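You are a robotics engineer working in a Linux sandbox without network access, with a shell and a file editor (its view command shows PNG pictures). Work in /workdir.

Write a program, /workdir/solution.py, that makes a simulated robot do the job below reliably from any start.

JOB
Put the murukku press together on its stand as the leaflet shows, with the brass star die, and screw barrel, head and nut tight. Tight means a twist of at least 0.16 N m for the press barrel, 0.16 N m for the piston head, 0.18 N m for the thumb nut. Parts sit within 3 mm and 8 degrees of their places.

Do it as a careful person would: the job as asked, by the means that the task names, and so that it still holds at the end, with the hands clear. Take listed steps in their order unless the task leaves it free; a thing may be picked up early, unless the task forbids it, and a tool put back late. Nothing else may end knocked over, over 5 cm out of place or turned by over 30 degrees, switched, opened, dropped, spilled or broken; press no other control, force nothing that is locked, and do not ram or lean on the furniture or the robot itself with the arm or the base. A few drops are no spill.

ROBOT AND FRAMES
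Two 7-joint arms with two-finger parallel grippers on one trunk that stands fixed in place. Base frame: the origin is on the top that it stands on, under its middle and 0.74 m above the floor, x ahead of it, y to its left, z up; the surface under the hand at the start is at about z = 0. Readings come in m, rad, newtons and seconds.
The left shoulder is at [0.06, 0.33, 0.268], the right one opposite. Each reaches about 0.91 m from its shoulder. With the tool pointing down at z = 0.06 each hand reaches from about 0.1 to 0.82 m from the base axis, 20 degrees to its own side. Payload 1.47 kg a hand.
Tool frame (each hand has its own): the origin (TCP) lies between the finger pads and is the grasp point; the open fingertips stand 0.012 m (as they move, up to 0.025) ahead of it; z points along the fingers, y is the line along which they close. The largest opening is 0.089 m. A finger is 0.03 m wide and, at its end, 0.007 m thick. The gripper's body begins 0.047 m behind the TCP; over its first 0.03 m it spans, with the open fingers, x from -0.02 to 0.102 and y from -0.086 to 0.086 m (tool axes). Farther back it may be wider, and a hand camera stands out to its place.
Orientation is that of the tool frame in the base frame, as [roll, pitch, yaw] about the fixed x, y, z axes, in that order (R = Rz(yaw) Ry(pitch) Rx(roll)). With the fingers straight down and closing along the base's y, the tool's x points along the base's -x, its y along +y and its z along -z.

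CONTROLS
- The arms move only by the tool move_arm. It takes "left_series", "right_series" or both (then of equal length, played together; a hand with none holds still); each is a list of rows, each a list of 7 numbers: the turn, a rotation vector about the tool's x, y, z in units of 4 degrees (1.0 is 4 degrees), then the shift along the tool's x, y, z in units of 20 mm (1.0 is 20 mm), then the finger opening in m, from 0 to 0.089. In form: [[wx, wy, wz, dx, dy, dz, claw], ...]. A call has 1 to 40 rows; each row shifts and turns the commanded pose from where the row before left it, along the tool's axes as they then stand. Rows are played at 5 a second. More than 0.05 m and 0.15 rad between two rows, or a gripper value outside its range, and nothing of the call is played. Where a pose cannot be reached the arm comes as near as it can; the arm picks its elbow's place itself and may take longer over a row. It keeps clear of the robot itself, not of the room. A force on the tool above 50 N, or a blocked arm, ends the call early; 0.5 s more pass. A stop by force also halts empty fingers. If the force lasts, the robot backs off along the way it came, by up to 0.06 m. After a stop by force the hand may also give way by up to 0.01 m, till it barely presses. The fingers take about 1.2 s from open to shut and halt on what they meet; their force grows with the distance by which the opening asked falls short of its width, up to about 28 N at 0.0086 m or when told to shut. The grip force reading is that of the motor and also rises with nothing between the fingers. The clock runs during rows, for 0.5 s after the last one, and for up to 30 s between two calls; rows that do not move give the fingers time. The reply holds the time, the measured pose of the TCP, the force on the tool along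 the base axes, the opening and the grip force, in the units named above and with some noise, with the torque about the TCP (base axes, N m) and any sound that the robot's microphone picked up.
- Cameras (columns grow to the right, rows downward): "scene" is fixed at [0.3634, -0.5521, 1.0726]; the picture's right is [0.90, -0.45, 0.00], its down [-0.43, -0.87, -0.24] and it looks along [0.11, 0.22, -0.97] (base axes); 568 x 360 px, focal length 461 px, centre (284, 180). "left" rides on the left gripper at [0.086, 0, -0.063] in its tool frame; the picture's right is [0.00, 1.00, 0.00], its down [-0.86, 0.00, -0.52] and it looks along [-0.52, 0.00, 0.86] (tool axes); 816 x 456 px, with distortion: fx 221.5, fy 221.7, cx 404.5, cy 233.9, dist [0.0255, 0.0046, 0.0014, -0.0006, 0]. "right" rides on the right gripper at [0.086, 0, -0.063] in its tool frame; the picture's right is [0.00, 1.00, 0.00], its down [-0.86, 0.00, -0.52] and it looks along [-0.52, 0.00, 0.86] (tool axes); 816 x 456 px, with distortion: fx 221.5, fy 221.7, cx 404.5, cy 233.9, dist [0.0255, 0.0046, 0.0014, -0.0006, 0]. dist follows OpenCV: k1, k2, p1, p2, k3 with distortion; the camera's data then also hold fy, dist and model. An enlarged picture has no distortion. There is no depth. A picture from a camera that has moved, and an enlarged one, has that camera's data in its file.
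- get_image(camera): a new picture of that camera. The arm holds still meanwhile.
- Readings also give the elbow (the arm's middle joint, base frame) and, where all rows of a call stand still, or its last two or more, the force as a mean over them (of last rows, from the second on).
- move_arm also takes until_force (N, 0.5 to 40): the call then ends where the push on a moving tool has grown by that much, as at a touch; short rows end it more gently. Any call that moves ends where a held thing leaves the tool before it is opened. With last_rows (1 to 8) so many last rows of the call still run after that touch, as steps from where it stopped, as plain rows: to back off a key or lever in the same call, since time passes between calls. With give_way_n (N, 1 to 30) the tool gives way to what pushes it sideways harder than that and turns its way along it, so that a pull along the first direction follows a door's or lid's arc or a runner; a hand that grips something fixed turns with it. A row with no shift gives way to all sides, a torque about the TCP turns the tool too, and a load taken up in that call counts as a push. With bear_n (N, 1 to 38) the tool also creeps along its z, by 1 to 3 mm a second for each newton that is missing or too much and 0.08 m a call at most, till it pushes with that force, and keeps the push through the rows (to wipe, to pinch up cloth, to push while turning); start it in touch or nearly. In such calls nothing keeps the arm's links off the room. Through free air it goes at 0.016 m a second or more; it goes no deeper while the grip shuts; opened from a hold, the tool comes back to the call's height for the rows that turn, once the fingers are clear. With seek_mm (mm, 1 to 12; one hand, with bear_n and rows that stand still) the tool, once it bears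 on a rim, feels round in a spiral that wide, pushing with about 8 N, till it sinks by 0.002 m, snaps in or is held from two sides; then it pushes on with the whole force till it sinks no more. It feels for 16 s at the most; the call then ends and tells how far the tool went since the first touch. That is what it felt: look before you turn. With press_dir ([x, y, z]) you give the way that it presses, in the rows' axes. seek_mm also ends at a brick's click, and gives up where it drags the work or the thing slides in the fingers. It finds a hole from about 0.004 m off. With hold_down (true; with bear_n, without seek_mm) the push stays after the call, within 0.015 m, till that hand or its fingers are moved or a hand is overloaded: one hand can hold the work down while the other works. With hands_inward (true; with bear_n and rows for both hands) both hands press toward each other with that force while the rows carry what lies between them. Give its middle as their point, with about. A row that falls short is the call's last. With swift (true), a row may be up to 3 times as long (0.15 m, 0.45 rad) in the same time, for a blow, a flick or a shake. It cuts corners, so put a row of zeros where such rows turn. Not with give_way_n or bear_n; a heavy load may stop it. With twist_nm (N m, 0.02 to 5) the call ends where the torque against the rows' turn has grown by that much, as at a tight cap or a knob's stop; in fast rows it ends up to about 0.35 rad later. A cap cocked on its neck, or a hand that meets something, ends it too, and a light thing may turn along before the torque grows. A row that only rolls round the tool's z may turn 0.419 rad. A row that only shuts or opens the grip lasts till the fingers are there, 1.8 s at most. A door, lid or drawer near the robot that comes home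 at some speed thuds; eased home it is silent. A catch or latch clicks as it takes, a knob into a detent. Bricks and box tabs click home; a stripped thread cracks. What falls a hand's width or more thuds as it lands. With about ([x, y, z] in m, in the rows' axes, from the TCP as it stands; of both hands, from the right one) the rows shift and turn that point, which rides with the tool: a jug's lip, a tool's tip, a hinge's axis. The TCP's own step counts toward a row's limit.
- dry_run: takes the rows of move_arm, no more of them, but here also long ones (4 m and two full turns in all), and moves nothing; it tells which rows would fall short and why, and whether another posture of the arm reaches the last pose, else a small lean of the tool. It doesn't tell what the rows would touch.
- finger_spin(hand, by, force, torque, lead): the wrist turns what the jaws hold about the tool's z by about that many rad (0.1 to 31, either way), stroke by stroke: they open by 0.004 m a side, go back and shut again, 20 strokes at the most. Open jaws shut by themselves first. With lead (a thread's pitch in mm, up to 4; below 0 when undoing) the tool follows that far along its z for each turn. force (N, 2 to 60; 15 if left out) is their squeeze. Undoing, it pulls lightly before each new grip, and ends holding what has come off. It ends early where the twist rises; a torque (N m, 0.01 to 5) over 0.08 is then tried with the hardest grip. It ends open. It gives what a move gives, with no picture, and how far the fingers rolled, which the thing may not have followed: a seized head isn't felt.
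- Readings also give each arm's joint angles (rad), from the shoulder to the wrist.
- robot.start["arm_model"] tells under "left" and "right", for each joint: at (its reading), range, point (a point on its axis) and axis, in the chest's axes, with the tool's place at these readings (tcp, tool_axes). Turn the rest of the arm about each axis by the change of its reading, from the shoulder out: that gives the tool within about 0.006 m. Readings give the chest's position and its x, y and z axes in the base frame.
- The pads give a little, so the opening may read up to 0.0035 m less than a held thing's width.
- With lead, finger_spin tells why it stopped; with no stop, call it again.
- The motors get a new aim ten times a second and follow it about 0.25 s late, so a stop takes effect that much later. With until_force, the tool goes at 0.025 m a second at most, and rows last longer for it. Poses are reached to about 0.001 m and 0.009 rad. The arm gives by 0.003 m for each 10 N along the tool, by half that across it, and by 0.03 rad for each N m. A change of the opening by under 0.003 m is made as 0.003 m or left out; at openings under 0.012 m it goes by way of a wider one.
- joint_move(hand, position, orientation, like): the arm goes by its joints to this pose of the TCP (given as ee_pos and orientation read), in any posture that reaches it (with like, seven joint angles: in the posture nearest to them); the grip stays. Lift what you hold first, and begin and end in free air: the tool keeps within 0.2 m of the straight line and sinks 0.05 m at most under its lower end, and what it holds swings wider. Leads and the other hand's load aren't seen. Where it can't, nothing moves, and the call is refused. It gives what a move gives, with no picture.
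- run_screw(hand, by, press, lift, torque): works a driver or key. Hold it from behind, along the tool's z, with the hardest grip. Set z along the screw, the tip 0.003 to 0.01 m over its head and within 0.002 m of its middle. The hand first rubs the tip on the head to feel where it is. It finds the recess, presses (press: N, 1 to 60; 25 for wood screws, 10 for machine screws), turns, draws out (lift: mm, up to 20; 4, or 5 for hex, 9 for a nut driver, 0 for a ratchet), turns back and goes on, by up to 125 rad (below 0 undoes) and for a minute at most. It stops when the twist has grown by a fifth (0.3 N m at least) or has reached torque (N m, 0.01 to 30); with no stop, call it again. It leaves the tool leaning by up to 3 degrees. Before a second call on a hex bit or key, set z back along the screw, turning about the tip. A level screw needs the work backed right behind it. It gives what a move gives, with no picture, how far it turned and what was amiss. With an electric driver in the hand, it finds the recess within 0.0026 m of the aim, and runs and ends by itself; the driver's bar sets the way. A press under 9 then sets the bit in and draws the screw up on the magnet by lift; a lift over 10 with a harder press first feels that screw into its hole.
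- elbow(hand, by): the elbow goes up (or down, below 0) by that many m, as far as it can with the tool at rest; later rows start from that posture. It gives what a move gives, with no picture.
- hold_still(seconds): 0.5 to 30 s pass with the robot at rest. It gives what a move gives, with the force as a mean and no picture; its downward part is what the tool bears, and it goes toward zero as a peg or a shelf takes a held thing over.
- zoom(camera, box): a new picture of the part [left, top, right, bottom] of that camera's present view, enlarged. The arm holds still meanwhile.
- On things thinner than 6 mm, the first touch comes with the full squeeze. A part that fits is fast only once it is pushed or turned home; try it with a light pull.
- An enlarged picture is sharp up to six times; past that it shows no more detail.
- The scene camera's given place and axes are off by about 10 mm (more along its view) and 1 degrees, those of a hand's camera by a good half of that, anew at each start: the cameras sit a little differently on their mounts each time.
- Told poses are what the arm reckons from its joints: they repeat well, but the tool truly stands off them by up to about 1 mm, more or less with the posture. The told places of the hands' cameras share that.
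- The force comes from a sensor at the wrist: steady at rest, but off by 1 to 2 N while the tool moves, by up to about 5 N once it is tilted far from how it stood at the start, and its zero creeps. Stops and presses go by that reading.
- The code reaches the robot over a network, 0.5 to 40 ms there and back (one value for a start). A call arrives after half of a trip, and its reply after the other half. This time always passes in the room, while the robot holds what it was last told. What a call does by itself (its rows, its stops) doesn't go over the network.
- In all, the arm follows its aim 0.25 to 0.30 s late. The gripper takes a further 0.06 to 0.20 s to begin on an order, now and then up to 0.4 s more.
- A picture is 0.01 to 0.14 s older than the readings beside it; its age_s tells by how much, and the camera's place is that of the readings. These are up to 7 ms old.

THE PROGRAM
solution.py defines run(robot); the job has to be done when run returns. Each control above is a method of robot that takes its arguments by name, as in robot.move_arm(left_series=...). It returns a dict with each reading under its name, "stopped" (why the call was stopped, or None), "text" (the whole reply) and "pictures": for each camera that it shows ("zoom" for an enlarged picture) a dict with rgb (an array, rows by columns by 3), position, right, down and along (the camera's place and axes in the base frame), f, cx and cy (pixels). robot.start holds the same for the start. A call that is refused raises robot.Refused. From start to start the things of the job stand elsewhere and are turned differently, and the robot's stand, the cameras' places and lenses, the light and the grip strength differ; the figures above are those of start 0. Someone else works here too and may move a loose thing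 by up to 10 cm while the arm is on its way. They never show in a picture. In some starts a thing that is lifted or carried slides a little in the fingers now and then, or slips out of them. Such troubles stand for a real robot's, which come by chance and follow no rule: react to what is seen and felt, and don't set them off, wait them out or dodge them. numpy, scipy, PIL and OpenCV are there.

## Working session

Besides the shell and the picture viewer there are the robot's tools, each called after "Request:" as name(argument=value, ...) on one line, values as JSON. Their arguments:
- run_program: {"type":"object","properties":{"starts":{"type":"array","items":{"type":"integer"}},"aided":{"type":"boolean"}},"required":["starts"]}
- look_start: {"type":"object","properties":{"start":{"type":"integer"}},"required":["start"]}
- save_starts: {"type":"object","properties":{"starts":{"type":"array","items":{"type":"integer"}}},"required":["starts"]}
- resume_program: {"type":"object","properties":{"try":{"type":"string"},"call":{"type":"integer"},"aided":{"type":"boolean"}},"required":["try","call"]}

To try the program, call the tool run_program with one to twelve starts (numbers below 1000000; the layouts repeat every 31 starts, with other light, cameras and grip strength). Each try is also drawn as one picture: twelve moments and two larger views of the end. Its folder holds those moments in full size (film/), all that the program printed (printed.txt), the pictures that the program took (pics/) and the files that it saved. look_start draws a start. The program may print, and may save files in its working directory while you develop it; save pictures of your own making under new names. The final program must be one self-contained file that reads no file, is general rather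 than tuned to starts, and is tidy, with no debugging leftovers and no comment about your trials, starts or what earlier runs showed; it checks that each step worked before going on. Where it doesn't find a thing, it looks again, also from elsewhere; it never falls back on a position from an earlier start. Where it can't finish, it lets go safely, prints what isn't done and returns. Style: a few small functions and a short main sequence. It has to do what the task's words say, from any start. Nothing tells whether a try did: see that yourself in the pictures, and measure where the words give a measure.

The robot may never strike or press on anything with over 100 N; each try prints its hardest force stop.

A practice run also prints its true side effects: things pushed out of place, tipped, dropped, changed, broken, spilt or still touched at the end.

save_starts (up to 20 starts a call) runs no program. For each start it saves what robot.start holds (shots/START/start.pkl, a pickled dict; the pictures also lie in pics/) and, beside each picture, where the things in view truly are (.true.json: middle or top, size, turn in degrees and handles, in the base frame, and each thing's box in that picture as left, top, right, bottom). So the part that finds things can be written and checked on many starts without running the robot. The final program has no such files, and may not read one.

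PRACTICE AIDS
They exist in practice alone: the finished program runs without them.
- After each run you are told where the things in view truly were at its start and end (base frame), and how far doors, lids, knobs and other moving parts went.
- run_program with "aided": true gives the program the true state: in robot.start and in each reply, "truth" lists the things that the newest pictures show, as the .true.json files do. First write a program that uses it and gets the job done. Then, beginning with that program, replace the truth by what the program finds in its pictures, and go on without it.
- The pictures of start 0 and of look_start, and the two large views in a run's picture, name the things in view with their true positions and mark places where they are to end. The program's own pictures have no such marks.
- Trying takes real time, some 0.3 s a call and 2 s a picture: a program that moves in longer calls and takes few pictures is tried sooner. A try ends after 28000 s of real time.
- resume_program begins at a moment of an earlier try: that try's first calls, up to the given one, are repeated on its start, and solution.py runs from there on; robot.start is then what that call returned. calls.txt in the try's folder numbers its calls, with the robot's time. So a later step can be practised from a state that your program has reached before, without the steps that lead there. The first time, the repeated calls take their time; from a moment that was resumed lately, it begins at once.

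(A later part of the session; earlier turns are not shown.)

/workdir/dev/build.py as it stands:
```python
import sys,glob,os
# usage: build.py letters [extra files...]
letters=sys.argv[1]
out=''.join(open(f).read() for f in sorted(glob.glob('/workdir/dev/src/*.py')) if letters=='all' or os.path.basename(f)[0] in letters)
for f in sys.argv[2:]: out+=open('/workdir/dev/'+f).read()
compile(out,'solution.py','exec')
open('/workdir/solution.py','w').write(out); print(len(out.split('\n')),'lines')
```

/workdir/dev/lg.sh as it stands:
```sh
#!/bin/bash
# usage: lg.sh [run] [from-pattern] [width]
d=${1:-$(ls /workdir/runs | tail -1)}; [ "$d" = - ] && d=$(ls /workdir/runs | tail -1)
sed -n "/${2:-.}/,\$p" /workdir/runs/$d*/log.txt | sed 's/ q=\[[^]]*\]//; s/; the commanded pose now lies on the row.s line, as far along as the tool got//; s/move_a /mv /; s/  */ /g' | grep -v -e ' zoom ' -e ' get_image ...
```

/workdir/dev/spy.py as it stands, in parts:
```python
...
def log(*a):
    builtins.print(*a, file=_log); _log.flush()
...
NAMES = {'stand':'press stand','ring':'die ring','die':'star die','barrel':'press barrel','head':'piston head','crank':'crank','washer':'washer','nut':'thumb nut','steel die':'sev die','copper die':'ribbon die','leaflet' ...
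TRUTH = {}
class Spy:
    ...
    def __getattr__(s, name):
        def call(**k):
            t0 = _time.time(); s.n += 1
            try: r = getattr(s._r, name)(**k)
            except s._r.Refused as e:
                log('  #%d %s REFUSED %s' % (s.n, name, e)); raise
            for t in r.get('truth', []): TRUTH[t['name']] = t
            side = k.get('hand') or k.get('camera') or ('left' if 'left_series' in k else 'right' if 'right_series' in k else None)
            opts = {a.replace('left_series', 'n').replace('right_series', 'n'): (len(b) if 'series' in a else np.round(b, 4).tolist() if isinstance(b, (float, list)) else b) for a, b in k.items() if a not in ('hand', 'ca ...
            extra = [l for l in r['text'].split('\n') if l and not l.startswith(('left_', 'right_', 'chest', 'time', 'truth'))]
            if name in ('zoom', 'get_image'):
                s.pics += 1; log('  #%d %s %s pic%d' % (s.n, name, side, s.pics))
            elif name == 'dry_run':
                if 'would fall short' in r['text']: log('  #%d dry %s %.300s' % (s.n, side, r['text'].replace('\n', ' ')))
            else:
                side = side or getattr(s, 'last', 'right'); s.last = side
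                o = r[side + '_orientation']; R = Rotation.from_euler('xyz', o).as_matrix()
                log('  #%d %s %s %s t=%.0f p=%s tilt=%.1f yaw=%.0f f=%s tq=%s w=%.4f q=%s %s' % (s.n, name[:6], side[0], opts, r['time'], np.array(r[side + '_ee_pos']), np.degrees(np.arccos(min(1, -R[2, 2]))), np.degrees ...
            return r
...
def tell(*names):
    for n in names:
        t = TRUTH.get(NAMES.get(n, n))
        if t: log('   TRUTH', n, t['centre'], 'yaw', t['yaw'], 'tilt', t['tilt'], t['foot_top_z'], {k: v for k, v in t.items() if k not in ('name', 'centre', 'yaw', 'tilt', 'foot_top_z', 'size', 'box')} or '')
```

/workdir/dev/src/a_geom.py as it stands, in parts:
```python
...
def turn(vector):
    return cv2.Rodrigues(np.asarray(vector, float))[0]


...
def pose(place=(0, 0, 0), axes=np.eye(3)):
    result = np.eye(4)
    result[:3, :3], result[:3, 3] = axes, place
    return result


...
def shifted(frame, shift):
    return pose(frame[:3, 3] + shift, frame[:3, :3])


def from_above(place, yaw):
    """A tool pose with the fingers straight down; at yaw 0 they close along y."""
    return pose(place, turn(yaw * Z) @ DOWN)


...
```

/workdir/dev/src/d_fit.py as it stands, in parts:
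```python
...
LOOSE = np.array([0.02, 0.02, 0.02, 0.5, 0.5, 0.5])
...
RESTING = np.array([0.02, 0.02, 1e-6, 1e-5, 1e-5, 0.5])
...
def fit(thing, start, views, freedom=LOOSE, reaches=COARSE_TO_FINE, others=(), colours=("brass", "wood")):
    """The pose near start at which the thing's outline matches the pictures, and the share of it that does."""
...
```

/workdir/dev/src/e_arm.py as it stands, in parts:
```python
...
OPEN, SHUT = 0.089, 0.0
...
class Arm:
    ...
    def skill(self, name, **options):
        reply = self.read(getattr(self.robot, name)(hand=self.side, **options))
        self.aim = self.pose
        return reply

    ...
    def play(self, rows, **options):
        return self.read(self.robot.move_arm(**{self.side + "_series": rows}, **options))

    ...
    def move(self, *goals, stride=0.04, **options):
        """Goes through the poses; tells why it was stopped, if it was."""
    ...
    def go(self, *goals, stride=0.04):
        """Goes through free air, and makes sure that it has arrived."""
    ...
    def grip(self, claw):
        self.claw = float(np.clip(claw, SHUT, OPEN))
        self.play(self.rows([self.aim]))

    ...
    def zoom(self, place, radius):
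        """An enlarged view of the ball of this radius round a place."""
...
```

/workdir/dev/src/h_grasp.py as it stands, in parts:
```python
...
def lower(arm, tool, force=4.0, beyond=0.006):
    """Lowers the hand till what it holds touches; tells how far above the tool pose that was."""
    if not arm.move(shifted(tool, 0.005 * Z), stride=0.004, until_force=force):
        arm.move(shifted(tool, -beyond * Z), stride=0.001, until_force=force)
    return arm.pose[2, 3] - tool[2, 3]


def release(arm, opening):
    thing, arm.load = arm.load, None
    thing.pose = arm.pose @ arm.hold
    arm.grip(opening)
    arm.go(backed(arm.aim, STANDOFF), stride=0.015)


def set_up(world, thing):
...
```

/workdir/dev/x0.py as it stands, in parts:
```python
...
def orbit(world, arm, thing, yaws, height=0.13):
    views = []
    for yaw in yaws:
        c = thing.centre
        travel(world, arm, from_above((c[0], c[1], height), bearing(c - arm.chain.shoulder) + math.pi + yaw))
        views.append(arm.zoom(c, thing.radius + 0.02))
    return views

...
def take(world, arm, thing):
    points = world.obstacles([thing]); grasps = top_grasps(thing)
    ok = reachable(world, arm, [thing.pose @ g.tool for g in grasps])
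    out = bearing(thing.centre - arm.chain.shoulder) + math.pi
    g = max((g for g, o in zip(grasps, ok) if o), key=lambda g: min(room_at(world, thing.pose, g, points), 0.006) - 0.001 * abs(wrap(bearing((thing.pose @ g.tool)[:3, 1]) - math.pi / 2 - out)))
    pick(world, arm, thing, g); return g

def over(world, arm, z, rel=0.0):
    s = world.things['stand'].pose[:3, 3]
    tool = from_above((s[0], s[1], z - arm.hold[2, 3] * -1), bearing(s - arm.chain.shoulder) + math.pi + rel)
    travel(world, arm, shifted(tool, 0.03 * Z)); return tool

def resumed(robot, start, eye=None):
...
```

```bash
cd /workdir; dev/lg.sh | sed "s/, \[0.4[0-9]*, -0.1[0-9]*, 0.0[0-9]*\])//g; s/{'n': [0-9]*} t=[0-9]* //" | paste - - | cut -c1-220
```

```text
 #3 hold_s r {'seconds': 0.5} t=297 p=[ 0.4163 -0.1509 0.1158] tilt=0.6 yaw=91 f=[ 0.6 0.4 -0.1] tq=[-0.06 0.09 -0.01] w=0.0744 	 #4 mv r p=[ 0.4159 -0.1504 0.1153] tilt=0.1 yaw=-103 f=[0.8 0.4 0. ] tq=[-0.07 0.12 -0.01]
 #5 mv r p=[ 0.4162 -0.1505 0.1154] tilt=0.1 yaw=-103 f=[1.2 0.1 0.2] tq=[-0.05 0.15 -0.01] w=0.0499 	 yaws [('ring', -166.0, ('barrel', -121.0, ('stand', -103.0]
 #7 mv r p=[ 0.4162 -0.1505 0.1154] tilt=0.1 yaw=-103 f=[ 1.2 0.1 -0.2] tq=[-0.04 0.13 -0.02] w=0.0499 	 #8 hold_s r {'seconds': 0.5} t=306 p=[ 0.4162 -0.1505 0.1154] tilt=0.1 yaw=-103 f=[1.1 0.1 0.1] tq=[-0.04 0.14 -0.0
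 #9 mv r p=[ 0.4161 -0.1504 0.1154] tilt=0.1 yaw=-108 f=[0.8 0.8 0. ] tq=[-0.03 0.11 0.04] w=0.0499 	 yaws [('ring', -170.0, ('barrel', -126.0, ('stand', -103.0]
 #10 mv r p=[ 0.416 -0.1506 0.1154] tilt=0.1 yaw=-113 f=[0.1 0. 0.3] tq=[-0.04 0.1 0.03] w=0.0499 	 yaws [('ring', -175.0, ('barrel', -131.0, ('stand', -103.0]
 #11 mv r p=[ 0.4162 -0.1505 0.1153] tilt=0.1 yaw=-118 f=[0.7 0.1 0. ] tq=[-0.02 0.08 0.04] w=0.0499 	 yaws [('ring', -179.0, ('barrel', -136.0, ('stand', -103.0]
 #12 mv r p=[ 0.4162 -0.1506 0.1153] tilt=0.1 yaw=-123 f=[0.9 0.4 0. ] tq=[-0.05 0.08 0.04] w=0.0499 	 yaws [('ring', 176.0, ('barrel', -141.0, ('stand', -103.0]
 #13 mv r p=[ 0.4161 -0.1506 0.1153] tilt=0.1 yaw=-128 f=[0.6 0.3 0.1] tq=[-0.04 0.11 0.03] w=0.0499 	 yaws [('ring', 171.0, ('barrel', -146.0, ('stand', -103.0]
 #14 mv r p=[ 0.4163 -0.1505 0.1153] tilt=0.1 yaw=-128 f=[-2.6 -1.2 6.7] tq=[-0.08 0.2 -0.01] w=0.0499 	 #15 hold_s r {'seconds': 0.5} t=312 p=[ 0.4164 -0.1505 0.1153] tilt=0.1 yaw=-128 f=[-2.4 -1.2 6.4] tq=[-0.06 0.18 0
 #16 mv r p=[ 0.4169 -0.15 0.1152] tilt=0.2 yaw=-133 f=[-0.3 1.1 5.4] tq=[-0.1 0.18 0.12] w=0.0499 	 yaws [('ring', 168.0, ('barrel', -151.0, ('stand', -103.0]
 #17 mv r p=[ 0.4167 -0.1502 0.1152] tilt=0.5 yaw=-137 f=[0.4 0.2 5.7] tq=[-0.06 0.19 0.15] w=0.0499 	 yaws [('ring', 166.0, ('barrel', -156.0, ('stand', -103.0]
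 #18 mv r p=[ 0.4167 -0.1503 0.1152] tilt=0.6 yaw=-142 f=[0.6 0.4 5.6] tq=[-0.12 -0.03 0.06] w=0.0499 	 yaws [('ring', 163.0, ('barrel', -161.0, ('stand', -103.0]
 #19 mv r p=[ 0.4173 -0.1503 0.1151] tilt=0.6 yaw=-148 f=[2.1 0.3 4.9] tq=[-0.18 -0.02 0.1 ] w=0.0499 	 yaws [('ring', 157.0, ('barrel', -166.0, ('stand', -103.0]
 #20 mv r p=[ 0.4173 -0.1505 0.1151] tilt=0.6 yaw=-153 f=[ 0.5 -0.4 6.2] tq=[-0.09 0.13 0.15] w=0.0499 	 yaws [('ring', 153.0, ('barrel', -171.0, ('stand', -103.0]
 #21 mv r p=[ 0.4174 -0.1504 0.115 ] tilt=0.7 yaw=-153 f=[-2.5 -1.6 12.8] tq=[-0.06 0.18 0.08] w=0.0499 	 #22 hold_s r {'seconds': 0.5} t=318 p=[ 0.4175 -0.1503 0.1149] tilt=0.7 yaw=-153 f=[-2.2 -1.2 12.8] tq=[-0.11 0.18
 #23 mv r p=[ 0.4179 -0.1497 0.1144] tilt=0.8 yaw=-158 f=[-1.7 -1.2 11.8] tq=[-0.12 0.12 0.2 ] w=0.0499 	 yaws [('ring', 151.0, ('barrel', -174.0, ('stand', -103.0]
 #24 mv r p=[ 0.418 -0.1499 0.1139] tilt=0.5 yaw=-162 f=[0.2 0.2 8.9] tq=[0.02 0.08 0.2 ] w=0.0499 	 yaws [('ring', 148.0, ('barrel', -178.0, ('stand', -103.0]
 #25 mv r p=[ 0.4171 -0.1498 0.1127] tilt=0.6 yaw=-168 f=[ 0. -0.5 8.2] tq=[-0.09 0.06 0.14] w=0.0496 	 yaws [('ring', 145.0, ('barrel', 179.0, ('stand', -103.0]
 #26 mv r p=[ 0.417 -0.15 0.1119] tilt=0.6 yaw=-173 f=[0.6 1.3 6.6] tq=[-0.08 0.05 0.1 ] w=0.0496 	 yaws [('ring', 143.0, ('barrel', 177.0, ('stand', -103.0]
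 #27 mv r p=[ 0.4167 -0.1499 0.1116] tilt=0.5 yaw=-178 f=[0.5 0.2 6.7] tq=[0.12 0.1 0.13] w=0.0493 	 yaws [('ring', 139.0, ('barrel', 173.0, ('stand', -103.0]
 #28 mv r p=[ 0.4168 -0.1499 0.1115] tilt=0.5 yaw=-178 f=[-1.3 -0.6 11.2] tq=[-0.11 0.15 0.03] w=0.0493 	 #29 hold_s r {'seconds': 0.5} t=324 p=[ 0.4168 -0.1499 0.1115] tilt=0.5 yaw=-178 f=[-1.4 -0.6 11.2] tq=[-0.11 0.13
 #30 mv r p=[ 0.417 -0.1495 0.1111] tilt=0.5 yaw=178 f=[-0.4 1.3 10.4] tq=[-0.1 0.12 0.19] w=0.0493 	 yaws [('ring', 137.0, ('barrel', 169.0, ('stand', -104.0]
 #31 mv r p=[ 0.4174 -0.1499 0.1108] tilt=0.5 yaw=172 f=[-0.2 0.5 9.7] tq=[-0.04 0.03 0.2 ] w=0.0496 	 yaws [('ring', 133.0, ('barrel', 164.0, ('stand', -104.0]
 #32 mv r p=[ 0.4178 -0.1499 0.1107] tilt=0.7 yaw=167 f=[1.8 1.2 9.5] tq=[-0.14 0.12 0.12] w=0.0496 	 yaws [('ring', 129.0, ('barrel', 159.0, ('stand', -104.0]
 #33 mv r p=[ 0.4178 -0.1499 0.1106] tilt=0.6 yaw=162 f=[ 0.7 -0.5 10.5] tq=[-0.17 0.06 0.24] w=0.0496 	 yaws [('ring', 127.0, ('barrel', 155.0, ('stand', -104.0]
 #34 mv r p=[ 0.4177 -0.1496 0.1106] tilt=0.7 yaw=157 f=[0.2 0.7 8.2] tq=[-0.09 0.14 0.14] w=0.0496 	 yaws [('ring', 123.0, ('barrel', 150.0, ('stand', -104.0]
 #35 mv r p=[ 0.4176 -0.1497 0.1106] tilt=0.7 yaw=157 f=[1.2 0.9 6.5] tq=[-0.09 0.1 0.12] w=0.0496 	 #36 mv r p=[ 0.4181 -0.15 0.1105] tilt=0.5 yaw=160 f=[ 0. -0.2 8.6] tq=[ 0.13 0.02 -0.11] w=0.0496 
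 yaws [('ring', 124.0, ('barrel', 151.0, ('stand', -104.0]	 #37 mv r p=[ 0.4179 -0.1496 0.1105] tilt=0.7 yaw=162 f=[2. 1. 7.8] tq=[ 0.08 0.09 -0.16] w=0.0496 
 yaws [('ring', 127.0, ('barrel', 154.0, ('stand', -104.0]	 #38 mv r p=[ 0.4175 -0.1501 0.1105] tilt=0.4 yaw=166 f=[-0.9 -0.2 9. ] tq=[ 0.12 -0.02 -0.14] w=0.0493 
 yaws [('ring', 130.0, ('barrel', 157.0, ('stand', -104.0]	 #39 mv r p=[ 0.4178 -0.1502 0.1104] tilt=0.6 yaw=168 f=[0. 0.3 8.7] tq=[ 0.17 0.05 -0.13] w=0.0493 
 yaws [('ring', 133.0, ('barrel', 160.0, ('stand', -104.0]	 #40 mv r p=[ 0.4179 -0.1495 0.1104] tilt=0.8 yaw=172 f=[2.3 1.7 7.6] tq=[ 0.08 0.1 -0.18] w=0.0493 
 yaws [('ring', 136.0, ('barrel', 163.0, ('stand', -104.0]	 #41 mv r p=[ 0.4176 -0.15 0.1104] tilt=0.6 yaw=175 f=[-0.4 0.3 9.2] tq=[ 0.15 0.16 -0.2 ] w=0.0493 
 yaws [('ring', 139.0, ('barrel', 166.0, ('stand', -104.0]	 #42 mv r p=[ 0.4182 -0.1497 0.1104] tilt=0.6 yaw=178 f=[1. 0.6 8.3] tq=[ 0.16 0.1 -0.18] w=0.0493 
 yaws [('ring', 142.0, ('barrel', 169.0, ('stand', -104.0]	 #43 mv r p=[ 0.4175 -0.1496 0.1103] tilt=0.5 yaw=-179 f=[1.1 1.6 8. ] tq=[ 0.03 0.02 -0.15] w=0.0493 
 yaws [('ring', 145.0, ('barrel', 172.0, ('stand', -104.0]	 #44 mv r p=[ 0.4172 -0.1499 0.1101] tilt=0.7 yaw=-177 f=[0.2 0.1 9.1] tq=[-0.06 0.13 -0.17] w=0.0493 
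 yaws [('ring', 147.0, ('barrel', 174.0, ('stand', -103.0]	 #45 mv r p=[ 0.4173 -0.1499 0.1099] tilt=0.5 yaw=-173 f=[0.1 0.1 9.1] tq=[-0.17 0.02 -0.19] w=0.0493 
 yaws [('ring', 150.0, ('barrel', 177.0, ('stand', -103.0]	
```

```bash
cd /workdir; sed -i "s/w=%.4f q=%s %s'/w=%.4f g=%.0f q=%s %s'/; s/r\[side + '_gripper_width'\], np/r[side + '_gripper_width'], r[side + '_gripper_force'], np/" dev/spy.py
cat >> dev/x0.py <<'E'

def yaws(*n): log('      yaws', [(k, TRUTH[NAMES[k]]['yaw'], TRUTH[NAMES[k]]['foot_top_z'][0]) for k in n])
E
cat > dev/x2.py <<'E'

def run(robot):
    robot = Spy(robot)
    world = resumed(robot, 28, [-0.0007,-0.0062,-0.006,0.0003,0.0057,0.0005]); L, R = world.arms; T = world.things
    T['barrel'].pose = pose((0.416, -0.1505, 0.0224)); T['head'].pose = pose((0.4121, -0.2888, 0)); T['stand'].pose = pose((0.4164, -0.1499, 0)); T['ring'].pose = pose((0.4164, -0.1499, 0.017)); T['die'].pose = None
    c = np.array([0.416, -0.1505, 0.1158]); yaw = math.radians(-153 + 50)
    R.claw = 0.056
    R.go(from_above(c, math.radians(91)), from_above(c, math.radians(160)), from_above(c, yaw))
    R.move(from_above(c - 0.06 * Z, yaw), stride=0.002, until_force=4)
    R.grip(SHUT); robot.get_image(camera='right'); yaws('ring', 'barrel', 'stand')
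    c[2] = R.pose[2, 3]
    for depth in (0.003, 0.006, 0.009):
        R.move(from_above(c - depth * Z, yaw), stride=0.001)
        for k in range(3):
            yaw -= math.radians(5)
            R.move(from_above(c - depth * Z, yaw)); yaws('ring', 'barrel', 'stand')
    R.move(from_above(c, yaw)); R.grip(0.066); R.go(from_above(c + 0.1 * Z, yaw))
    g = take(world, R, T['head']); tool = over(world, R, 0.125)
    R.zoom((0.416, -0.15, 0.14), 0.08)
    tool = shifted(tool, -0.078 * Z); log('head', lower(R, tool, 4, 0.012)); R.zoom((0.416, -0.15, 0.12), 0.06); tell('head', 'barrel')
    for k in range(4):
        R.skill('finger_spin', by=6, force=20, torque=0.22, lead=2.0); R.zoom((0.416, -0.15, 0.12), 0.1); yaws('head', 'barrel', 'ring')
E
python dev/build.py abcdefh spy.py x0.py x2.py
```

```text
932 lines
```

Request:
resume_program(try="015_start28", call=139, aided=true)

```text
start 28: the program ran to its end; ended at 449 s after 42 calls; force stops 0; side effects: none; picture: runs/017_start28/film.png
truly, at the start (base frame, m): press stand middle [0.416, -0.15, 0.011], turned -102.0 degrees; die ring middle [0.297, 0.003, 0.02], turned -178.0 degrees; star die middle [0.152, 0.039, 0.022], turned -53.0 degrees; crank middle [0.741, -0.429, 0.023], turned -155.0 degrees; washer middle [0.636, -0.41, 0.023], turned -45.0 degrees; press barrel middle [0.265, 0.115, 0.037], turned -125.0 degrees; piston head middle [0.591, -0.251, 0.04], turned 43.0 degrees; thumb nut middle [0.645, -0.331, 0.019], turned -148.0 degrees; murukku press leaflet middle [0.57, 0.046, 0.133], turned -44.0 degrees; crank board middle [0.633, -0.329, 0.011], turned -45.0 degrees; ribbon die middle [0.2, -0.025, 0.022], turned -53.0 degrees; die board middle [0.192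, 0.069, 0.011], turned -53.0 degrees
truly, at the end (base frame, m): press stand middle [0.416, -0.15, 0.011], turned -104.0 degrees; die ring middle [0.417, -0.15, 0.025], turned 20.0 degrees; crank middle [0.741, -0.429, 0.023], turned -155.0 degrees; washer middle [0.636, -0.41, 0.023], turned -45.0 degrees; press barrel middle [0.417, -0.15, 0.07], turned 46.0 degrees; piston head middle [0.417, -0.15, 0.1], turned -13.0 degrees; thumb nut middle [0.645, -0.331, 0.019], turned -148.0 degrees; murukku press leaflet middle [0.57, 0.046, 0.133], turned -44.0 degrees; ribbon die middle [0.2, -0.025, 0.022], turned -53.0 degrees; crank board middle [0.633, -0.329, 0.011], turned -45.0 degrees; die board middle [0.192, 0.069, 0.011], turned -53.0 degrees; sev die middle [0.104, 0.102, 0.022], turned -53.0 degrees
```

```bash
cd /workdir; dev/lg.sh | sed "s/t=[0-9]* //" | cut -c1-420
```

```text
 #3 hold_s r {'seconds': 0.5} p=[ 0.4163 -0.1509 0.1158] tilt=0.6 yaw=91 f=[0.4 0.3 0. ] tq=[-0.06 0.06 -0.01] w=0.0744 g=0 
 #4 mv r {'n': 25} p=[ 0.4161 -0.1507 0.1153] tilt=0.1 yaw=-103 f=[ 0.7 0.2 -0.1] tq=[-0.04 0.12 -0.01] w=0.0555 g=0 
 #5 mv r {'n': 30, 'until_force': 4} p=[ 0.4166 -0.1501 0.0731] tilt=0.3 yaw=-103 f=[ 0.4 -0.2 0.9] tq=[0. 0.13 0.01] w=0.0561 g=1 stopped in row 24 (right hand): FORCE
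 #6 mv r {'n': 1} p=[ 0.4166 -0.1501 0.0731] tilt=0.3 yaw=-103 f=[ 0.5 0.1 -0.1] tq=[-0.03 0.09 -0.01] w=0.0561 g=26 
 yaws [('ring', -166.0, 0.017), ('barrel', -122.0, 0.023), ('stand', -103.0, 0.0)]
 #8 mv r {'n': 4} p=[ 0.4166 -0.1501 0.073 ] tilt=0.3 yaw=-103 f=[0.7 1.3 5.8] tq=[-0.09 0.22 0.01] w=0.0561 g=26 
 #9 mv r {'n': 1} p=[ 0.4169 -0.1505 0.073 ] tilt=0.3 yaw=-108 f=[1. 0.1 6.1] tq=[-0.06 0.21 0.11] w=0.0561 g=26 
 yaws [('ring', -168.0, 0.017), ('barrel', -126.0, 0.023), ('stand', -103.0, 0.0)]
 #10 mv r {'n': 1} p=[ 0.4169 -0.1506 0.073 ] tilt=0.3 yaw=-113 f=[-0.4 -0.8 7. ] tq=[-0.08 0.18 0.18] w=0.0561 g=26 
 yaws [('ring', -169.0, 0.017), ('barrel', -131.0, 0.023), ('stand', -103.0, 0.0)]
 #11 mv r {'n': 1} p=[ 0.4169 -0.1506 0.073 ] tilt=0.3 yaw=-117 f=[-0.1 -0.6 7.3] tq=[-0.08 0.2 0.17] w=0.0561 g=26 
 yaws [('ring', -170.0, 0.017), ('barrel', -136.0, 0.023), ('stand', -103.0, 0.0)]
 #12 mv r {'n': 4} p=[ 0.417 -0.1505 0.073 ] tilt=0.3 yaw=-118 f=[-3.2 -2.1 14.6] tq=[-0.12 0.26 0.21] w=0.0561 g=26 
 #13 mv r {'n': 1} p=[ 0.4171 -0.1505 0.0729] tilt=0.3 yaw=-122 f=[-3.3 -2.2 14.5] tq=[-0.09 0.25 0.25] w=0.0561 g=26 
 yaws [('ring', -170.0, 0.017), ('barrel', -141.0, 0.023), ('stand', -103.0, 0.0)]
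 #14 mv r {'n': 1} p=[ 0.4174 -0.1505 0.073 ] tilt=0.3 yaw=-127 f=[-3.1 -1.6 14. ] tq=[-0.06 0.21 0.28] w=0.0561 g=26 
 yaws [('ring', -172.0, 0.017), ('barrel', -146.0, 0.023), ('stand', -103.0, 0.0)]
 #15 mv r {'n': 1} p=[ 0.418 -0.15 0.0729] tilt=0.4 yaw=-132 f=[ 0. -0.5 13.1] tq=[-0.14 0.26 0.28] w=0.0561 g=26 
 yaws [('ring', -177.0, 0.017), ('barrel', -151.0, 0.023), ('stand', -103.0, 0.0)]
 #16 mv r {'n': 3} p=[ 0.4181 -0.1499 0.0729] tilt=0.3 yaw=-133 f=[-3.7 -2. 20.3] tq=[-0.19 0.34 0.19] w=0.0561 g=26 
 #17 mv r {'n': 1} p=[ 0.419 -0.1493 0.0729] tilt=0.6 yaw=-137 f=[-1.5 0.6 19. ] tq=[-0.16 0.32 0.34] w=0.0561 g=26 
 yaws [('ring', 178.0, 0.017), ('barrel', -156.0, 0.023), ('stand', -104.0, 0.0)]
 #18 mv r {'n': 1} p=[ 0.4188 -0.1491 0.0729] tilt=0.4 yaw=-142 f=[-1.4 0.1 18.4] tq=[0.01 0.07 0.37] w=0.0561 g=26 
 yaws [('ring', 173.0, 0.017), ('barrel', -160.0, 0.023), ('stand', -104.0, 0.0)]
 #19 mv r {'n': 1} p=[ 0.4194 -0.1488 0.0729] tilt=0.4 yaw=-147 f=[-1. -0.1 18.2] tq=[-0.02 0.06 0.33] w=0.0561 g=26 
 yaws [('ring', 168.0, 0.017), ('barrel', -166.0, 0.023), ('stand', -104.0, 0.0)]
 #20 mv r {'n': 1} p=[ 0.4163 -0.1505 0.073 ] tilt=0.2 yaw=-148 f=[2.6 1.5 0.3] tq=[ 0.06 -0.16 -0.02] w=0.0561 g=26 
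 #21 mv r {'n': 1} p=[ 0.4152 -0.1501 0.0728] tilt=0.2 yaw=-148 f=[0.6 0.3 0. ] tq=[-0.06 0.1 -0.01] w=0.0657 g=0 
 #22 mv r {'n': 3} p=[ 0.4161 -0.1506 0.1734] tilt=0.1 yaw=-148 f=[0.3 0.6 0. ] tq=[-0.1 0.05 -0.01] w=0.0657 g=0 
 #24 mv r {'n': 8} p=[ 0.4122 -0.2894 0.1628] tilt=0.1 yaw=-180 f=[ 0.5 0.5 -0.2] tq=[-0.08 0.08 0. ] w=0.0735 g=0 
 #25 mv r {'n': 1} p=[ 0.4124 -0.289 0.133 ] tilt=0.1 yaw=-180 f=[ 0.3 0.4 -0.1] tq=[-0.06 0.05 -0.01] w=0.0735 g=0 
 #26 mv r {'n': 11, 'until_force': 6} p=[ 0.4124 -0.2889 0.0931] tilt=0.0 yaw=-180 f=[0.5 0.3 0. ] tq=[-0.05 0.08 0. ] w=0.0735 g=0 
 #27 mv r {'n': 1} p=[ 0.4125 -0.2891 0.0931] tilt=0.1 yaw=-180 f=[ 0.3 -0.1 0.2] tq=[-0.02 0.06 0. ] w=0.0577 g=28 
 #28 mv r {'n': 5} p=[ 0.4117 -0.2892 0.1335] tilt=0.1 yaw=-180 f=[ 0.5 0.3 -2.6] tq=[-0.05 0.07 -0.01] w=0.0577 g=28 
 #30 mv r {'n': 12} p=[ 0.4156 -0.15 0.2487] tilt=0.1 yaw=-153 f=[ 0.7 0.2 -2.7] tq=[-0.04 0.11 -0.01] w=0.0577 g=28 
 #32 mv r {'n': 26, 'until_force': 4} p=[ 0.4161 -0.1502 0.1442] tilt=0.1 yaw=-153 f=[ 0.7 0.3 -2.7] tq=[-0.05 0.1 0. ] w=0.0577 g=28 
 #33 mv r {'n': 18, 'until_force': 4} p=[ 0.4155 -0.1505 0.1362] tilt=0.1 yaw=-153 f=[ 0.2 0.3 -2.7] tq=[-0.05 0.05 -0.01] w=0.0577 g=28 stopped in row 12 (right hand): FORCE
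head -0.0037347538297979876
 TRUTH head [0.415, -0.15, 0.109] yaw -79.0 tilt 1 [0.042, 0.175] 
 TRUTH barrel [0.415, -0.151, 0.07] yaw -166.0 tilt 0 [0.023, 0.118] 
 #35 finger r {'by': 6, 'force': 20, 'torque': 0.22, 'lead': 2.0} p=[ 0.4152 -0.1504 0.1346] tilt=0.5 yaw=-137 f=[0.4 0.3 0. ] tq=[-0.04 0.07 -0.01] w=0.0725 g=0 fingers rolled: 6.004 | strokes: 4
 yaws [('head', -63.0, 0.04), ('barrel', -169.0, 0.023), ('ring', 165.0, 0.017)]
 #37 finger r {'by': 6, 'force': 20, 'torque': 0.22, 'lead': 2.0} p=[ 0.4161 -0.1517 0.133 ] tilt=0.2 yaw=59 f=[ 0.5 0.4 -0.2] tq=[-0.06 0.08 -0.01] w=0.0725 g=0 fingers rolled: 6.004 | strokes: 3
 yaws [('head', -46.0, 0.038), ('barrel', -174.0, 0.023), ('ring', 159.0, 0.017)]
 #39 finger r {'by': 6, 'force': 20, 'torque': 0.22, 'lead': 2.0} p=[ 0.4163 -0.1518 0.1318] tilt=0.2 yaw=75 f=[ 0.5 0.1 -0.1] tq=[-0.02 0.09 -0.01] w=0.0725 g=0 fingers rolled: 6.004 | strokes: 3
 yaws [('head', -30.0, 0.036), ('barrel', -175.0, 0.023), ('ring', 159.0, 0.017)]
 #41 finger r {'by': 6, 'force': 20, 'torque': 0.22, 'lead': 2.0} p=[ 0.4174 -0.1498 0.1306] tilt=0.5 yaw=92 f=[ 0.4 0.2 -0.1] tq=[-0.04 0.08 -0.01] w=0.0719 g=0 fingers rolled: 6.004 | strokes: 3
 yaws [('head', -13.0, 0.035), ('barrel', 46.0, 0.023), ('ring', 20.0, 0.017)]
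```

```bash
cd /workdir; tail -1 runs/017_start28/calls.txt; cat > dev/x2.py <<'E'

def run(robot):
    robot = Spy(robot)
    world = resumed(robot, 28, [-0.0007,-0.0062,-0.006,0.0003,0.0057,0.0005]); L, R = world.arms; T = world.things
    S = np.array([0.4168, -0.1502, 0])
    T['barrel'].pose = pose(S + 0.0224 * Z); T['head'].pose = pose(S + 0.035 * Z); T['stand'].pose = pose(S); T['ring'].pose = pose(S + 0.017 * Z); T['die'].pose = None
    c = S + 0.1306 * Z; yaw = math.radians(-153 + 50)
    R.claw = 0.066
    R.go(from_above(c, math.radians(92)), from_above(c, math.radians(160)), from_above(c, yaw))
    R.move(from_above(c - 0.04 * Z, yaw), stride=0.001, until_force=4)
    R.grip(SHUT); robot.get_image(camera='right'); yaws('head', 'ring', 'barrel', 'stand')
    c[2] = R.pose[2, 3]
    for depth in (0.003, 0.006):
        R.move(from_above(c - depth * Z, yaw), stride=0.001)
        for k in range(4):
            yaw -= math.radians(5)
            R.move(from_above(c - depth * Z, yaw)); yaws('head', 'ring', 'barrel')
    R.move(from_above(c, yaw)); R.grip(0.07); R.go(from_above(c + 0.09 * Z, yaw))
    views = orbit(world, R, T['head'], (-0.9, 0.9), 0.23); tell('head')
    T['head'].pose, m = fit(T['head'], T['head'].pose, views, LOOSE, others=[T['barrel']]); log(m, T['head'].pose)
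    for name, z in (('crank', 0), ('nut', 0.012), ('washer', 0.021)):
        T[name].pose[2, 3] = z
        if name != 'washer': T[name].pose, m = fit(T[name], T[name].pose, orbit(world, R, T[name], (-0.9, 0.9), 0.1), RESTING); log(name, m, T[name].centre); tell(name)
    g = take(world, R, T['crank'])
    T['stand'].pose[:2, 3] = T['head'].pose[:2, 3]
    tool = over(world, R, 0.168); R.zoom(S + 0.17 * Z, 0.05)
    tool = shifted(tool, -0.015 * Z); log('crank', lower(R, tool, 3, 0.015)); R.zoom(S + 0.16 * Z, 0.03); tell('head', 'crank')
    R.play([[0, 0, 0.5, 0, 0, 0, 0]] * 40, bear_n=4, twist_nm=0.06); R.aim = R.pose;  R.zoom(S + 0.16 * Z, 0.03); tell('head', 'crank')
    R.play([[0, 0, 0, 0, 0, 0, 0]] * 10, bear_n=6); R.aim = R.pose;  R.zoom(S + 0.16 * Z, 0.03); tell('head', 'crank')
    release(R, g.opening); R.zoom(S + 0.16 * Z, 0.05); tell('head', 'crank')
E
python dev/build.py abcdefh spy.py x0.py x2.py
```

```text
181 449.1 s zoom
940 lines
```

Request:
resume_program(try="017_start28", call=181, aided=true)

```text
start 28: the program crashed; ended at 500 s after 39 calls; force stops 0; side effects: none; picture: runs/018_start28/film.png
truly, at the start (base frame, m): press stand middle [0.416, -0.15, 0.011], turned -102.0 degrees; die ring middle [0.297, 0.003, 0.02], turned -178.0 degrees; star die middle [0.152, 0.039, 0.022], turned -53.0 degrees; crank middle [0.741, -0.429, 0.023], turned -155.0 degrees; washer middle [0.636, -0.41, 0.023], turned -45.0 degrees; press barrel middle [0.265, 0.115, 0.037], turned -125.0 degrees; piston head middle [0.591, -0.251, 0.04], turned 43.0 degrees; thumb nut middle [0.645, -0.331, 0.019], turned -148.0 degrees; murukku press leaflet middle [0.57, 0.046, 0.133], turned -44.0 degrees; crank board middle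 [0.633, -0.329, 0.011], turned -45.0 degrees; ribbon die middle [0.2, -0.025, 0.022], turned -53.0 degrees; die board middle [0.192, 0.069, 0.011], turned -53.0 degrees
truly, at the end (base frame, m): press stand middle [0.417, -0.15, 0.011], turned -105.0 degrees; die ring middle [0.416, -0.149, 0.025], turned -6.0 degrees; crank middle [0.741, -0.429, 0.023], turned -155.0 degrees; washer middle [0.636, -0.41, 0.023], turned -45.0 degrees; press barrel middle [0.416, -0.149, 0.07], turned 20.0 degrees; piston head middle [0.416, -0.149, 0.1], turned -52.0 degrees; thumb nut middle [0.645, -0.331, 0.019], turned -148.0 degrees; crank board middle [0.633, -0.329, 0.011], turned -45.0 degrees; murukku press leaflet middle [0.57, 0.046, 0.133], turned -44.0 degrees
Traceback (most recent call last):
  File "solution.py", line 933, in run
    g = take(world, R, T['crank'])
  File "solution.py", line 887, in take
    g = max((g for g, o in zip(grasps, ok) if o), key=lambda g: min(room_at(world, thing.pose, g, points), 0.006) - 0.001 * abs(wrap(bearing((thing.pose @ g.tool)[:3, 1]) - math.pi / 2 - out)))
ValueError: max() iterable argument is empty
```

```bash
cd /workdir; dev/lg.sh | sed "s/t=[0-9]* //" | cut -c1-420
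```

```text
 #3 hold_s r {'seconds': 0.5} p=[ 0.4174 -0.1496 0.1307] tilt=0.5 yaw=92 f=[ 0.4 0.5 -0.1] tq=[-0.08 0.08 0. ] w=0.0719 g=0 
 #4 mv r {'n': 25} p=[ 0.4167 -0.1507 0.1305] tilt=0.3 yaw=-103 f=[0.6 0.3 0. ] tq=[-0.05 0.1 -0.01] w=0.0660 g=0 
 #5 mv r {'n': 40, 'until_force': 4} p=[ 0.4169 -0.1503 0.1199] tilt=0.3 yaw=-103 f=[0.8 0.6 0.3] tq=[-0.07 0.09 -0.01] w=0.0660 g=0 stopped in row 14 (right hand): FORCE
 #6 mv r {'n': 1} p=[ 0.4167 -0.1503 0.1202] tilt=0.4 yaw=-103 f=[ 2.7 -0.6 0. ] tq=[-0.07 -0.02 -0.01] w=0.0577 g=28 
 yaws [('head', -13.0, 0.035), ('ring', 20.0, 0.017), ('barrel', 46.0, 0.023), ('stand', -104.0, 0.0)]
 #8 mv r {'n': 3} p=[ 0.4172 -0.1504 0.1201] tilt=0.1 yaw=-103 f=[-1. -1.7 7.2] tq=[-0.11 0.18 -0.03] w=0.0577 g=28 
 #9 mv r {'n': 1} p=[ 0.4167 -0.1502 0.1201] tilt=0.1 yaw=-107 f=[-1.5 -0.4 7. ] tq=[0.01 0.15 0.19] w=0.0577 g=28 
 yaws [('head', -17.0, 0.035), ('ring', 18.0, 0.017), ('barrel', 44.0, 0.023)]
 #10 mv r {'n': 1} p=[ 0.4166 -0.15 0.1201] tilt=0.3 yaw=-113 f=[-1.2 0.9 6.5] tq=[-0.04 0.14 0.18] w=0.0577 g=28 
 yaws [('head', -22.0, 0.035), ('ring', 15.0, 0.017), ('barrel', 41.0, 0.023)]
 #11 mv r {'n': 1} p=[ 0.4168 -0.1499 0.1201] tilt=0.4 yaw=-118 f=[-0.6 0.6 6.4] tq=[-0.04 0.11 0.21] w=0.0577 g=27 
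 yaws [('head', -27.0, 0.035), ('ring', 12.0, 0.017), ('barrel', 39.0, 0.023)]
 #12 mv r {'n': 1} p=[ 0.417 -0.1495 0.12 ] tilt=0.2 yaw=-123 f=[-0.5 0.3 6.7] tq=[0.02 0.09 0.22] w=0.0577 g=28 
 yaws [('head', -32.0, 0.035), ('ring', 8.0, 0.017), ('barrel', 34.0, 0.023)]
 #13 mv r {'n': 4} p=[ 0.4171 -0.1494 0.12 ] tilt=0.3 yaw=-123 f=[-3. 0.7 12.5] tq=[0. 0.18 0.11] w=0.0577 g=28 
 #14 mv r {'n': 1} p=[ 0.4175 -0.1492 0.1199] tilt=0.3 yaw=-127 f=[-3.1 0.2 12.8] tq=[0.04 0.03 0.27] w=0.0577 g=28 
 yaws [('head', -36.0, 0.035), ('ring', 8.0, 0.017), ('barrel', 34.0, 0.023)]
 #15 mv r {'n': 1} p=[ 0.4171 -0.1491 0.1199] tilt=0.2 yaw=-132 f=[-3.6 0.2 12.9] tq=[0.01 0.02 0.42] w=0.0577 g=28 
 yaws [('head', -41.0, 0.035), ('ring', 5.0, 0.017), ('barrel', 31.0, 0.023)]
 #16 mv r {'n': 1} p=[ 0.417 -0.1494 0.1198] tilt=0.4 yaw=-137 f=[-2.5 -0.1 12.8] tq=[-0.16 0.04 0.42] w=0.0577 g=27 
 yaws [('head', -46.0, 0.035), ('ring', 0.0, 0.017), ('barrel', 26.0, 0.023)]
 #17 mv r {'n': 1} p=[ 0.417 -0.1493 0.1198] tilt=0.4 yaw=-142 f=[-2.9 0.2 12.6] tq=[-0.22 0. 0.44] w=0.0577 g=27 
 yaws [('head', -51.0, 0.035), ('ring', -5.0, 0.017), ('barrel', 21.0, 0.023)]
 #18 mv r {'n': 1} p=[ 0.4169 -0.1495 0.1199] tilt=0.4 yaw=-143 f=[ 2.4 2.2 -0.2] tq=[ 0.08 -0.24 0.04] w=0.0577 g=28 
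 #19 mv r {'n': 1} p=[ 0.4166 -0.151 0.1199] tilt=0.4 yaw=-143 f=[-0.2 0.3 0.2] tq=[-0.03 0.03 -0.01] w=0.0704 g=0 
 #20 mv r {'n': 3} p=[ 0.4164 -0.1512 0.2102] tilt=0.1 yaw=-143 f=[ 0.4 0.1 -0.2] tq=[-0.01 0.07 -0.01] w=0.0704 g=0 
 #22 mv r {'n': 14} p=[ 0.4164 -0.1513 0.2293] tilt=0.3 yaw=155 f=[ 0.5 0. -0.1] tq=[-0.01 0.08 -0.01] w=0.0704 g=0 
 #25 mv r {'n': 17} p=[ 0.4166 -0.1509 0.2291] tilt=0.2 yaw=-102 f=[ 0.6 0.2 -0.2] tq=[-0.03 0.1 -0.02] w=0.0704 g=0 
 TRUTH head [0.416, -0.149, 0.1] yaw -52.0 tilt 0 [0.035, 0.166] 
0.861271676300578 [[ 0.9994 0.0275 0.0193 0.4145]
 [-0.0272 0.9995 -0.0181 -0.1476]
 [-0.0198 0.0176 0.9996 0.0343]
 [ 0. 0. 0. 1. ]]
 #28 mv r {'n': 26} p=[ 0.7408 -0.4297 0.0974] tilt=0.1 yaw=120 f=[ 0.5 0.1 -0.1] tq=[-0.02 0.09 -0.01] w=0.0704 g=0 
 #29 mv r {'n': 1} p=[ 0.7412 -0.4282 0.1005] tilt=0.1 yaw=120 f=[ 0.3 0.3 -0.4] tq=[-0.05 0.06 -0.01] w=0.0704 g=0 
 #32 mv r {'n': 17} p=[ 0.7411 -0.4289 0.1 ] tilt=0.4 yaw=-137 f=[ 0.6 0.3 -0.2] tq=[-0.06 0.1 -0.01] w=0.0704 g=0 
crank 0.5494880546075085 [ 0.741 -0.4288 0.023 ]
 TRUTH crank [0.741, -0.429, 0.023] yaw -155.0 tilt 0 [0.0, 0.046] 
 #35 mv r {'n': 20} p=[ 0.6446 -0.3306 0.1007] tilt=0.0 yaw=128 f=[ 0.5 0.2 -0.2] tq=[-0.04 0.09 -0.01] w=0.0704 g=0 
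 #38 mv r {'n': 17} p=[ 0.6445 -0.3307 0.1006] tilt=0.3 yaw=-128 f=[ 0.5 0.2 -0.3] tq=[-0.04 0.09 -0.01] w=0.0704 g=0 
nut 0.5867768595041323 [ 0.6445 -0.3323 0.019 ]
 TRUTH nut [0.645, -0.331, 0.019] yaw -148.0 tilt 0 [0.012, 0.026] 
```

```bash
cd /workdir; tail -1 runs/018_start28/calls.txt; cat > dev/x2.py <<'E'

def run(robot):
    robot = Spy(robot)
    world = resumed(robot, 28, [-0.0007,-0.0062,-0.006,0.0003,0.0057,0.0005]); L, R = world.arms; T = world.things
    S = np.array([0.4163, -0.1493, 0])
    T['barrel'].pose = pose(S + 0.0224 * Z); T['head'].pose = pose(S + 0.035 * Z); T['stand'].pose = pose(S); T['ring'].pose = pose(S + 0.017 * Z); T['die'].pose = None
    for name, z in (('crank', 0), ('nut', 0.012), ('washer', 0.021)):
        T[name].pose[2, 3] = z
    set_up(world, T['crank']); log(T['crank'].centre)
    T['crank'].pose[2, 3] = 0
    T['crank'].pose, m = fit(T['crank'], T['crank'].pose, orbit(world, R, T['crank'], (-0.9, 0.9), 0.1), RESTING); log(m, T['crank'].centre); tell('crank')
    g = take(world, R, T['crank'])
    tool = over(world, R, 0.168); R.zoom(S + 0.17 * Z, 0.05)
    tool = shifted(tool, -0.015 * Z); log('crank', lower(R, tool, 3, 0.015)); R.zoom(S + 0.16 * Z, 0.03); tell('head', 'crank')
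    R.play([[0, 0, 0.75, 0, 0, 0, 0]] * 40, bear_n=4, twist_nm=0.06); R.aim = R.pose;  R.zoom(S + 0.16 * Z, 0.03); tell('head', 'crank')
    R.play([[0, 0, 0, 0, 0, 0, 0]] * 10, bear_n=6); R.aim = R.pose;  R.zoom(S + 0.16 * Z, 0.03); tell('head', 'crank')
    release(R, g.opening); R.zoom(S + 0.16 * Z, 0.05); tell('head', 'crank')
    t = TRUTH['crank']; T['crank'].pose = pose(S + 0.142 * Z, turn(math.radians(t['yaw']) * Z))
    g = take(world, R, T['washer'])
    tool = over(world, R, 0.168); R.zoom(S + 0.17 * Z, 0.03)
    tool = shifted(tool, -0.015 * Z); log('washer', lower(R, tool, 3, 0.005)); R.zoom(S + 0.16 * Z, 0.03); tell('head', 'washer')
    release(R, g.opening); R.zoom(S + 0.16 * Z, 0.05); tell('head', 'washer')
    g = take(world, R, T['nut'])
    tool = over(world, R, 0.168); R.zoom(S + 0.17 * Z, 0.03)
    tool = shifted(tool, -0.002 * Z); log('nut', lower(R, tool, 3, 0.012)); R.zoom(S + 0.16 * Z, 0.03); tell('head', 'nut')
    for k in range(2):
        R.skill('finger_spin', by=6, force=20, torque=0.22, lead=1.0); R.zoom(S + 0.16 * Z, 0.1); yaws('nut', 'head', 'ring')
E
python dev/build.py abcdefh spy.py x0.py x2.py
```

```text
220 499.8 s zoom
937 lines
```

Request:
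resume_program(try="018_start28", call=220, aided=true)

```text
start 28: the program ran to its end; ended at 657 s after 78 calls; force stops 0; side effects: none; picture: runs/019_start28/film.png
truly, at the start (base frame, m): press stand middle [0.416, -0.15, 0.011], turned -102.0 degrees; die ring middle [0.297, 0.003, 0.02], turned -178.0 degrees; star die middle [0.152, 0.039, 0.022], turned -53.0 degrees; crank middle [0.741, -0.429, 0.023], turned -155.0 degrees; washer middle [0.636, -0.41, 0.023], turned -45.0 degrees; press barrel middle [0.265, 0.115, 0.037], turned -125.0 degrees; piston head middle [0.591, -0.251, 0.04], turned 43.0 degrees; thumb nut middle [0.645, -0.331, 0.019], turned -148.0 degrees; murukku press leaflet middle [0.57, 0.046, 0.133], turned -44.0 degrees; crank board middle [0.633, -0.329, 0.011], turned -45.0 degrees; ribbon die middle [0.2, -0.025, 0.022], turned -53.0 degrees; die board middle [0.192, 0.069, 0.011], turned -53.0 degrees
truly, at the end (base frame, m): press stand middle [0.416, -0.149, 0.011], turned -106.0 degrees; die ring middle [0.416, -0.149, 0.025], turned -14.0 degrees; crank middle [0.434, -0.178, 0.162], turned -59.0 degrees; washer middle [0.417, -0.149, 0.156], turned -9.0 degrees; press barrel middle [0.416, -0.149, 0.07], turned 13.0 degrees; piston head middle [0.416, -0.149, 0.1], turned -59.0 degrees; thumb nut middle [0.416, -0.149, 0.168], turned -90.0 degrees; murukku press leaflet middle [0.57, 0.046, 0.133], turned -44.0 degrees; ribbon die middle [0.2, -0.025, 0.022], turned -53.0 degrees; crank board middle [0.633, -0.329, 0.011], turned -45.0 degrees; die board middle [0.192, 0.069, 0.011], turned -53.0 degrees; sev die middle [0.104, 0.102, 0.022], turned -53.0 degrees
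```

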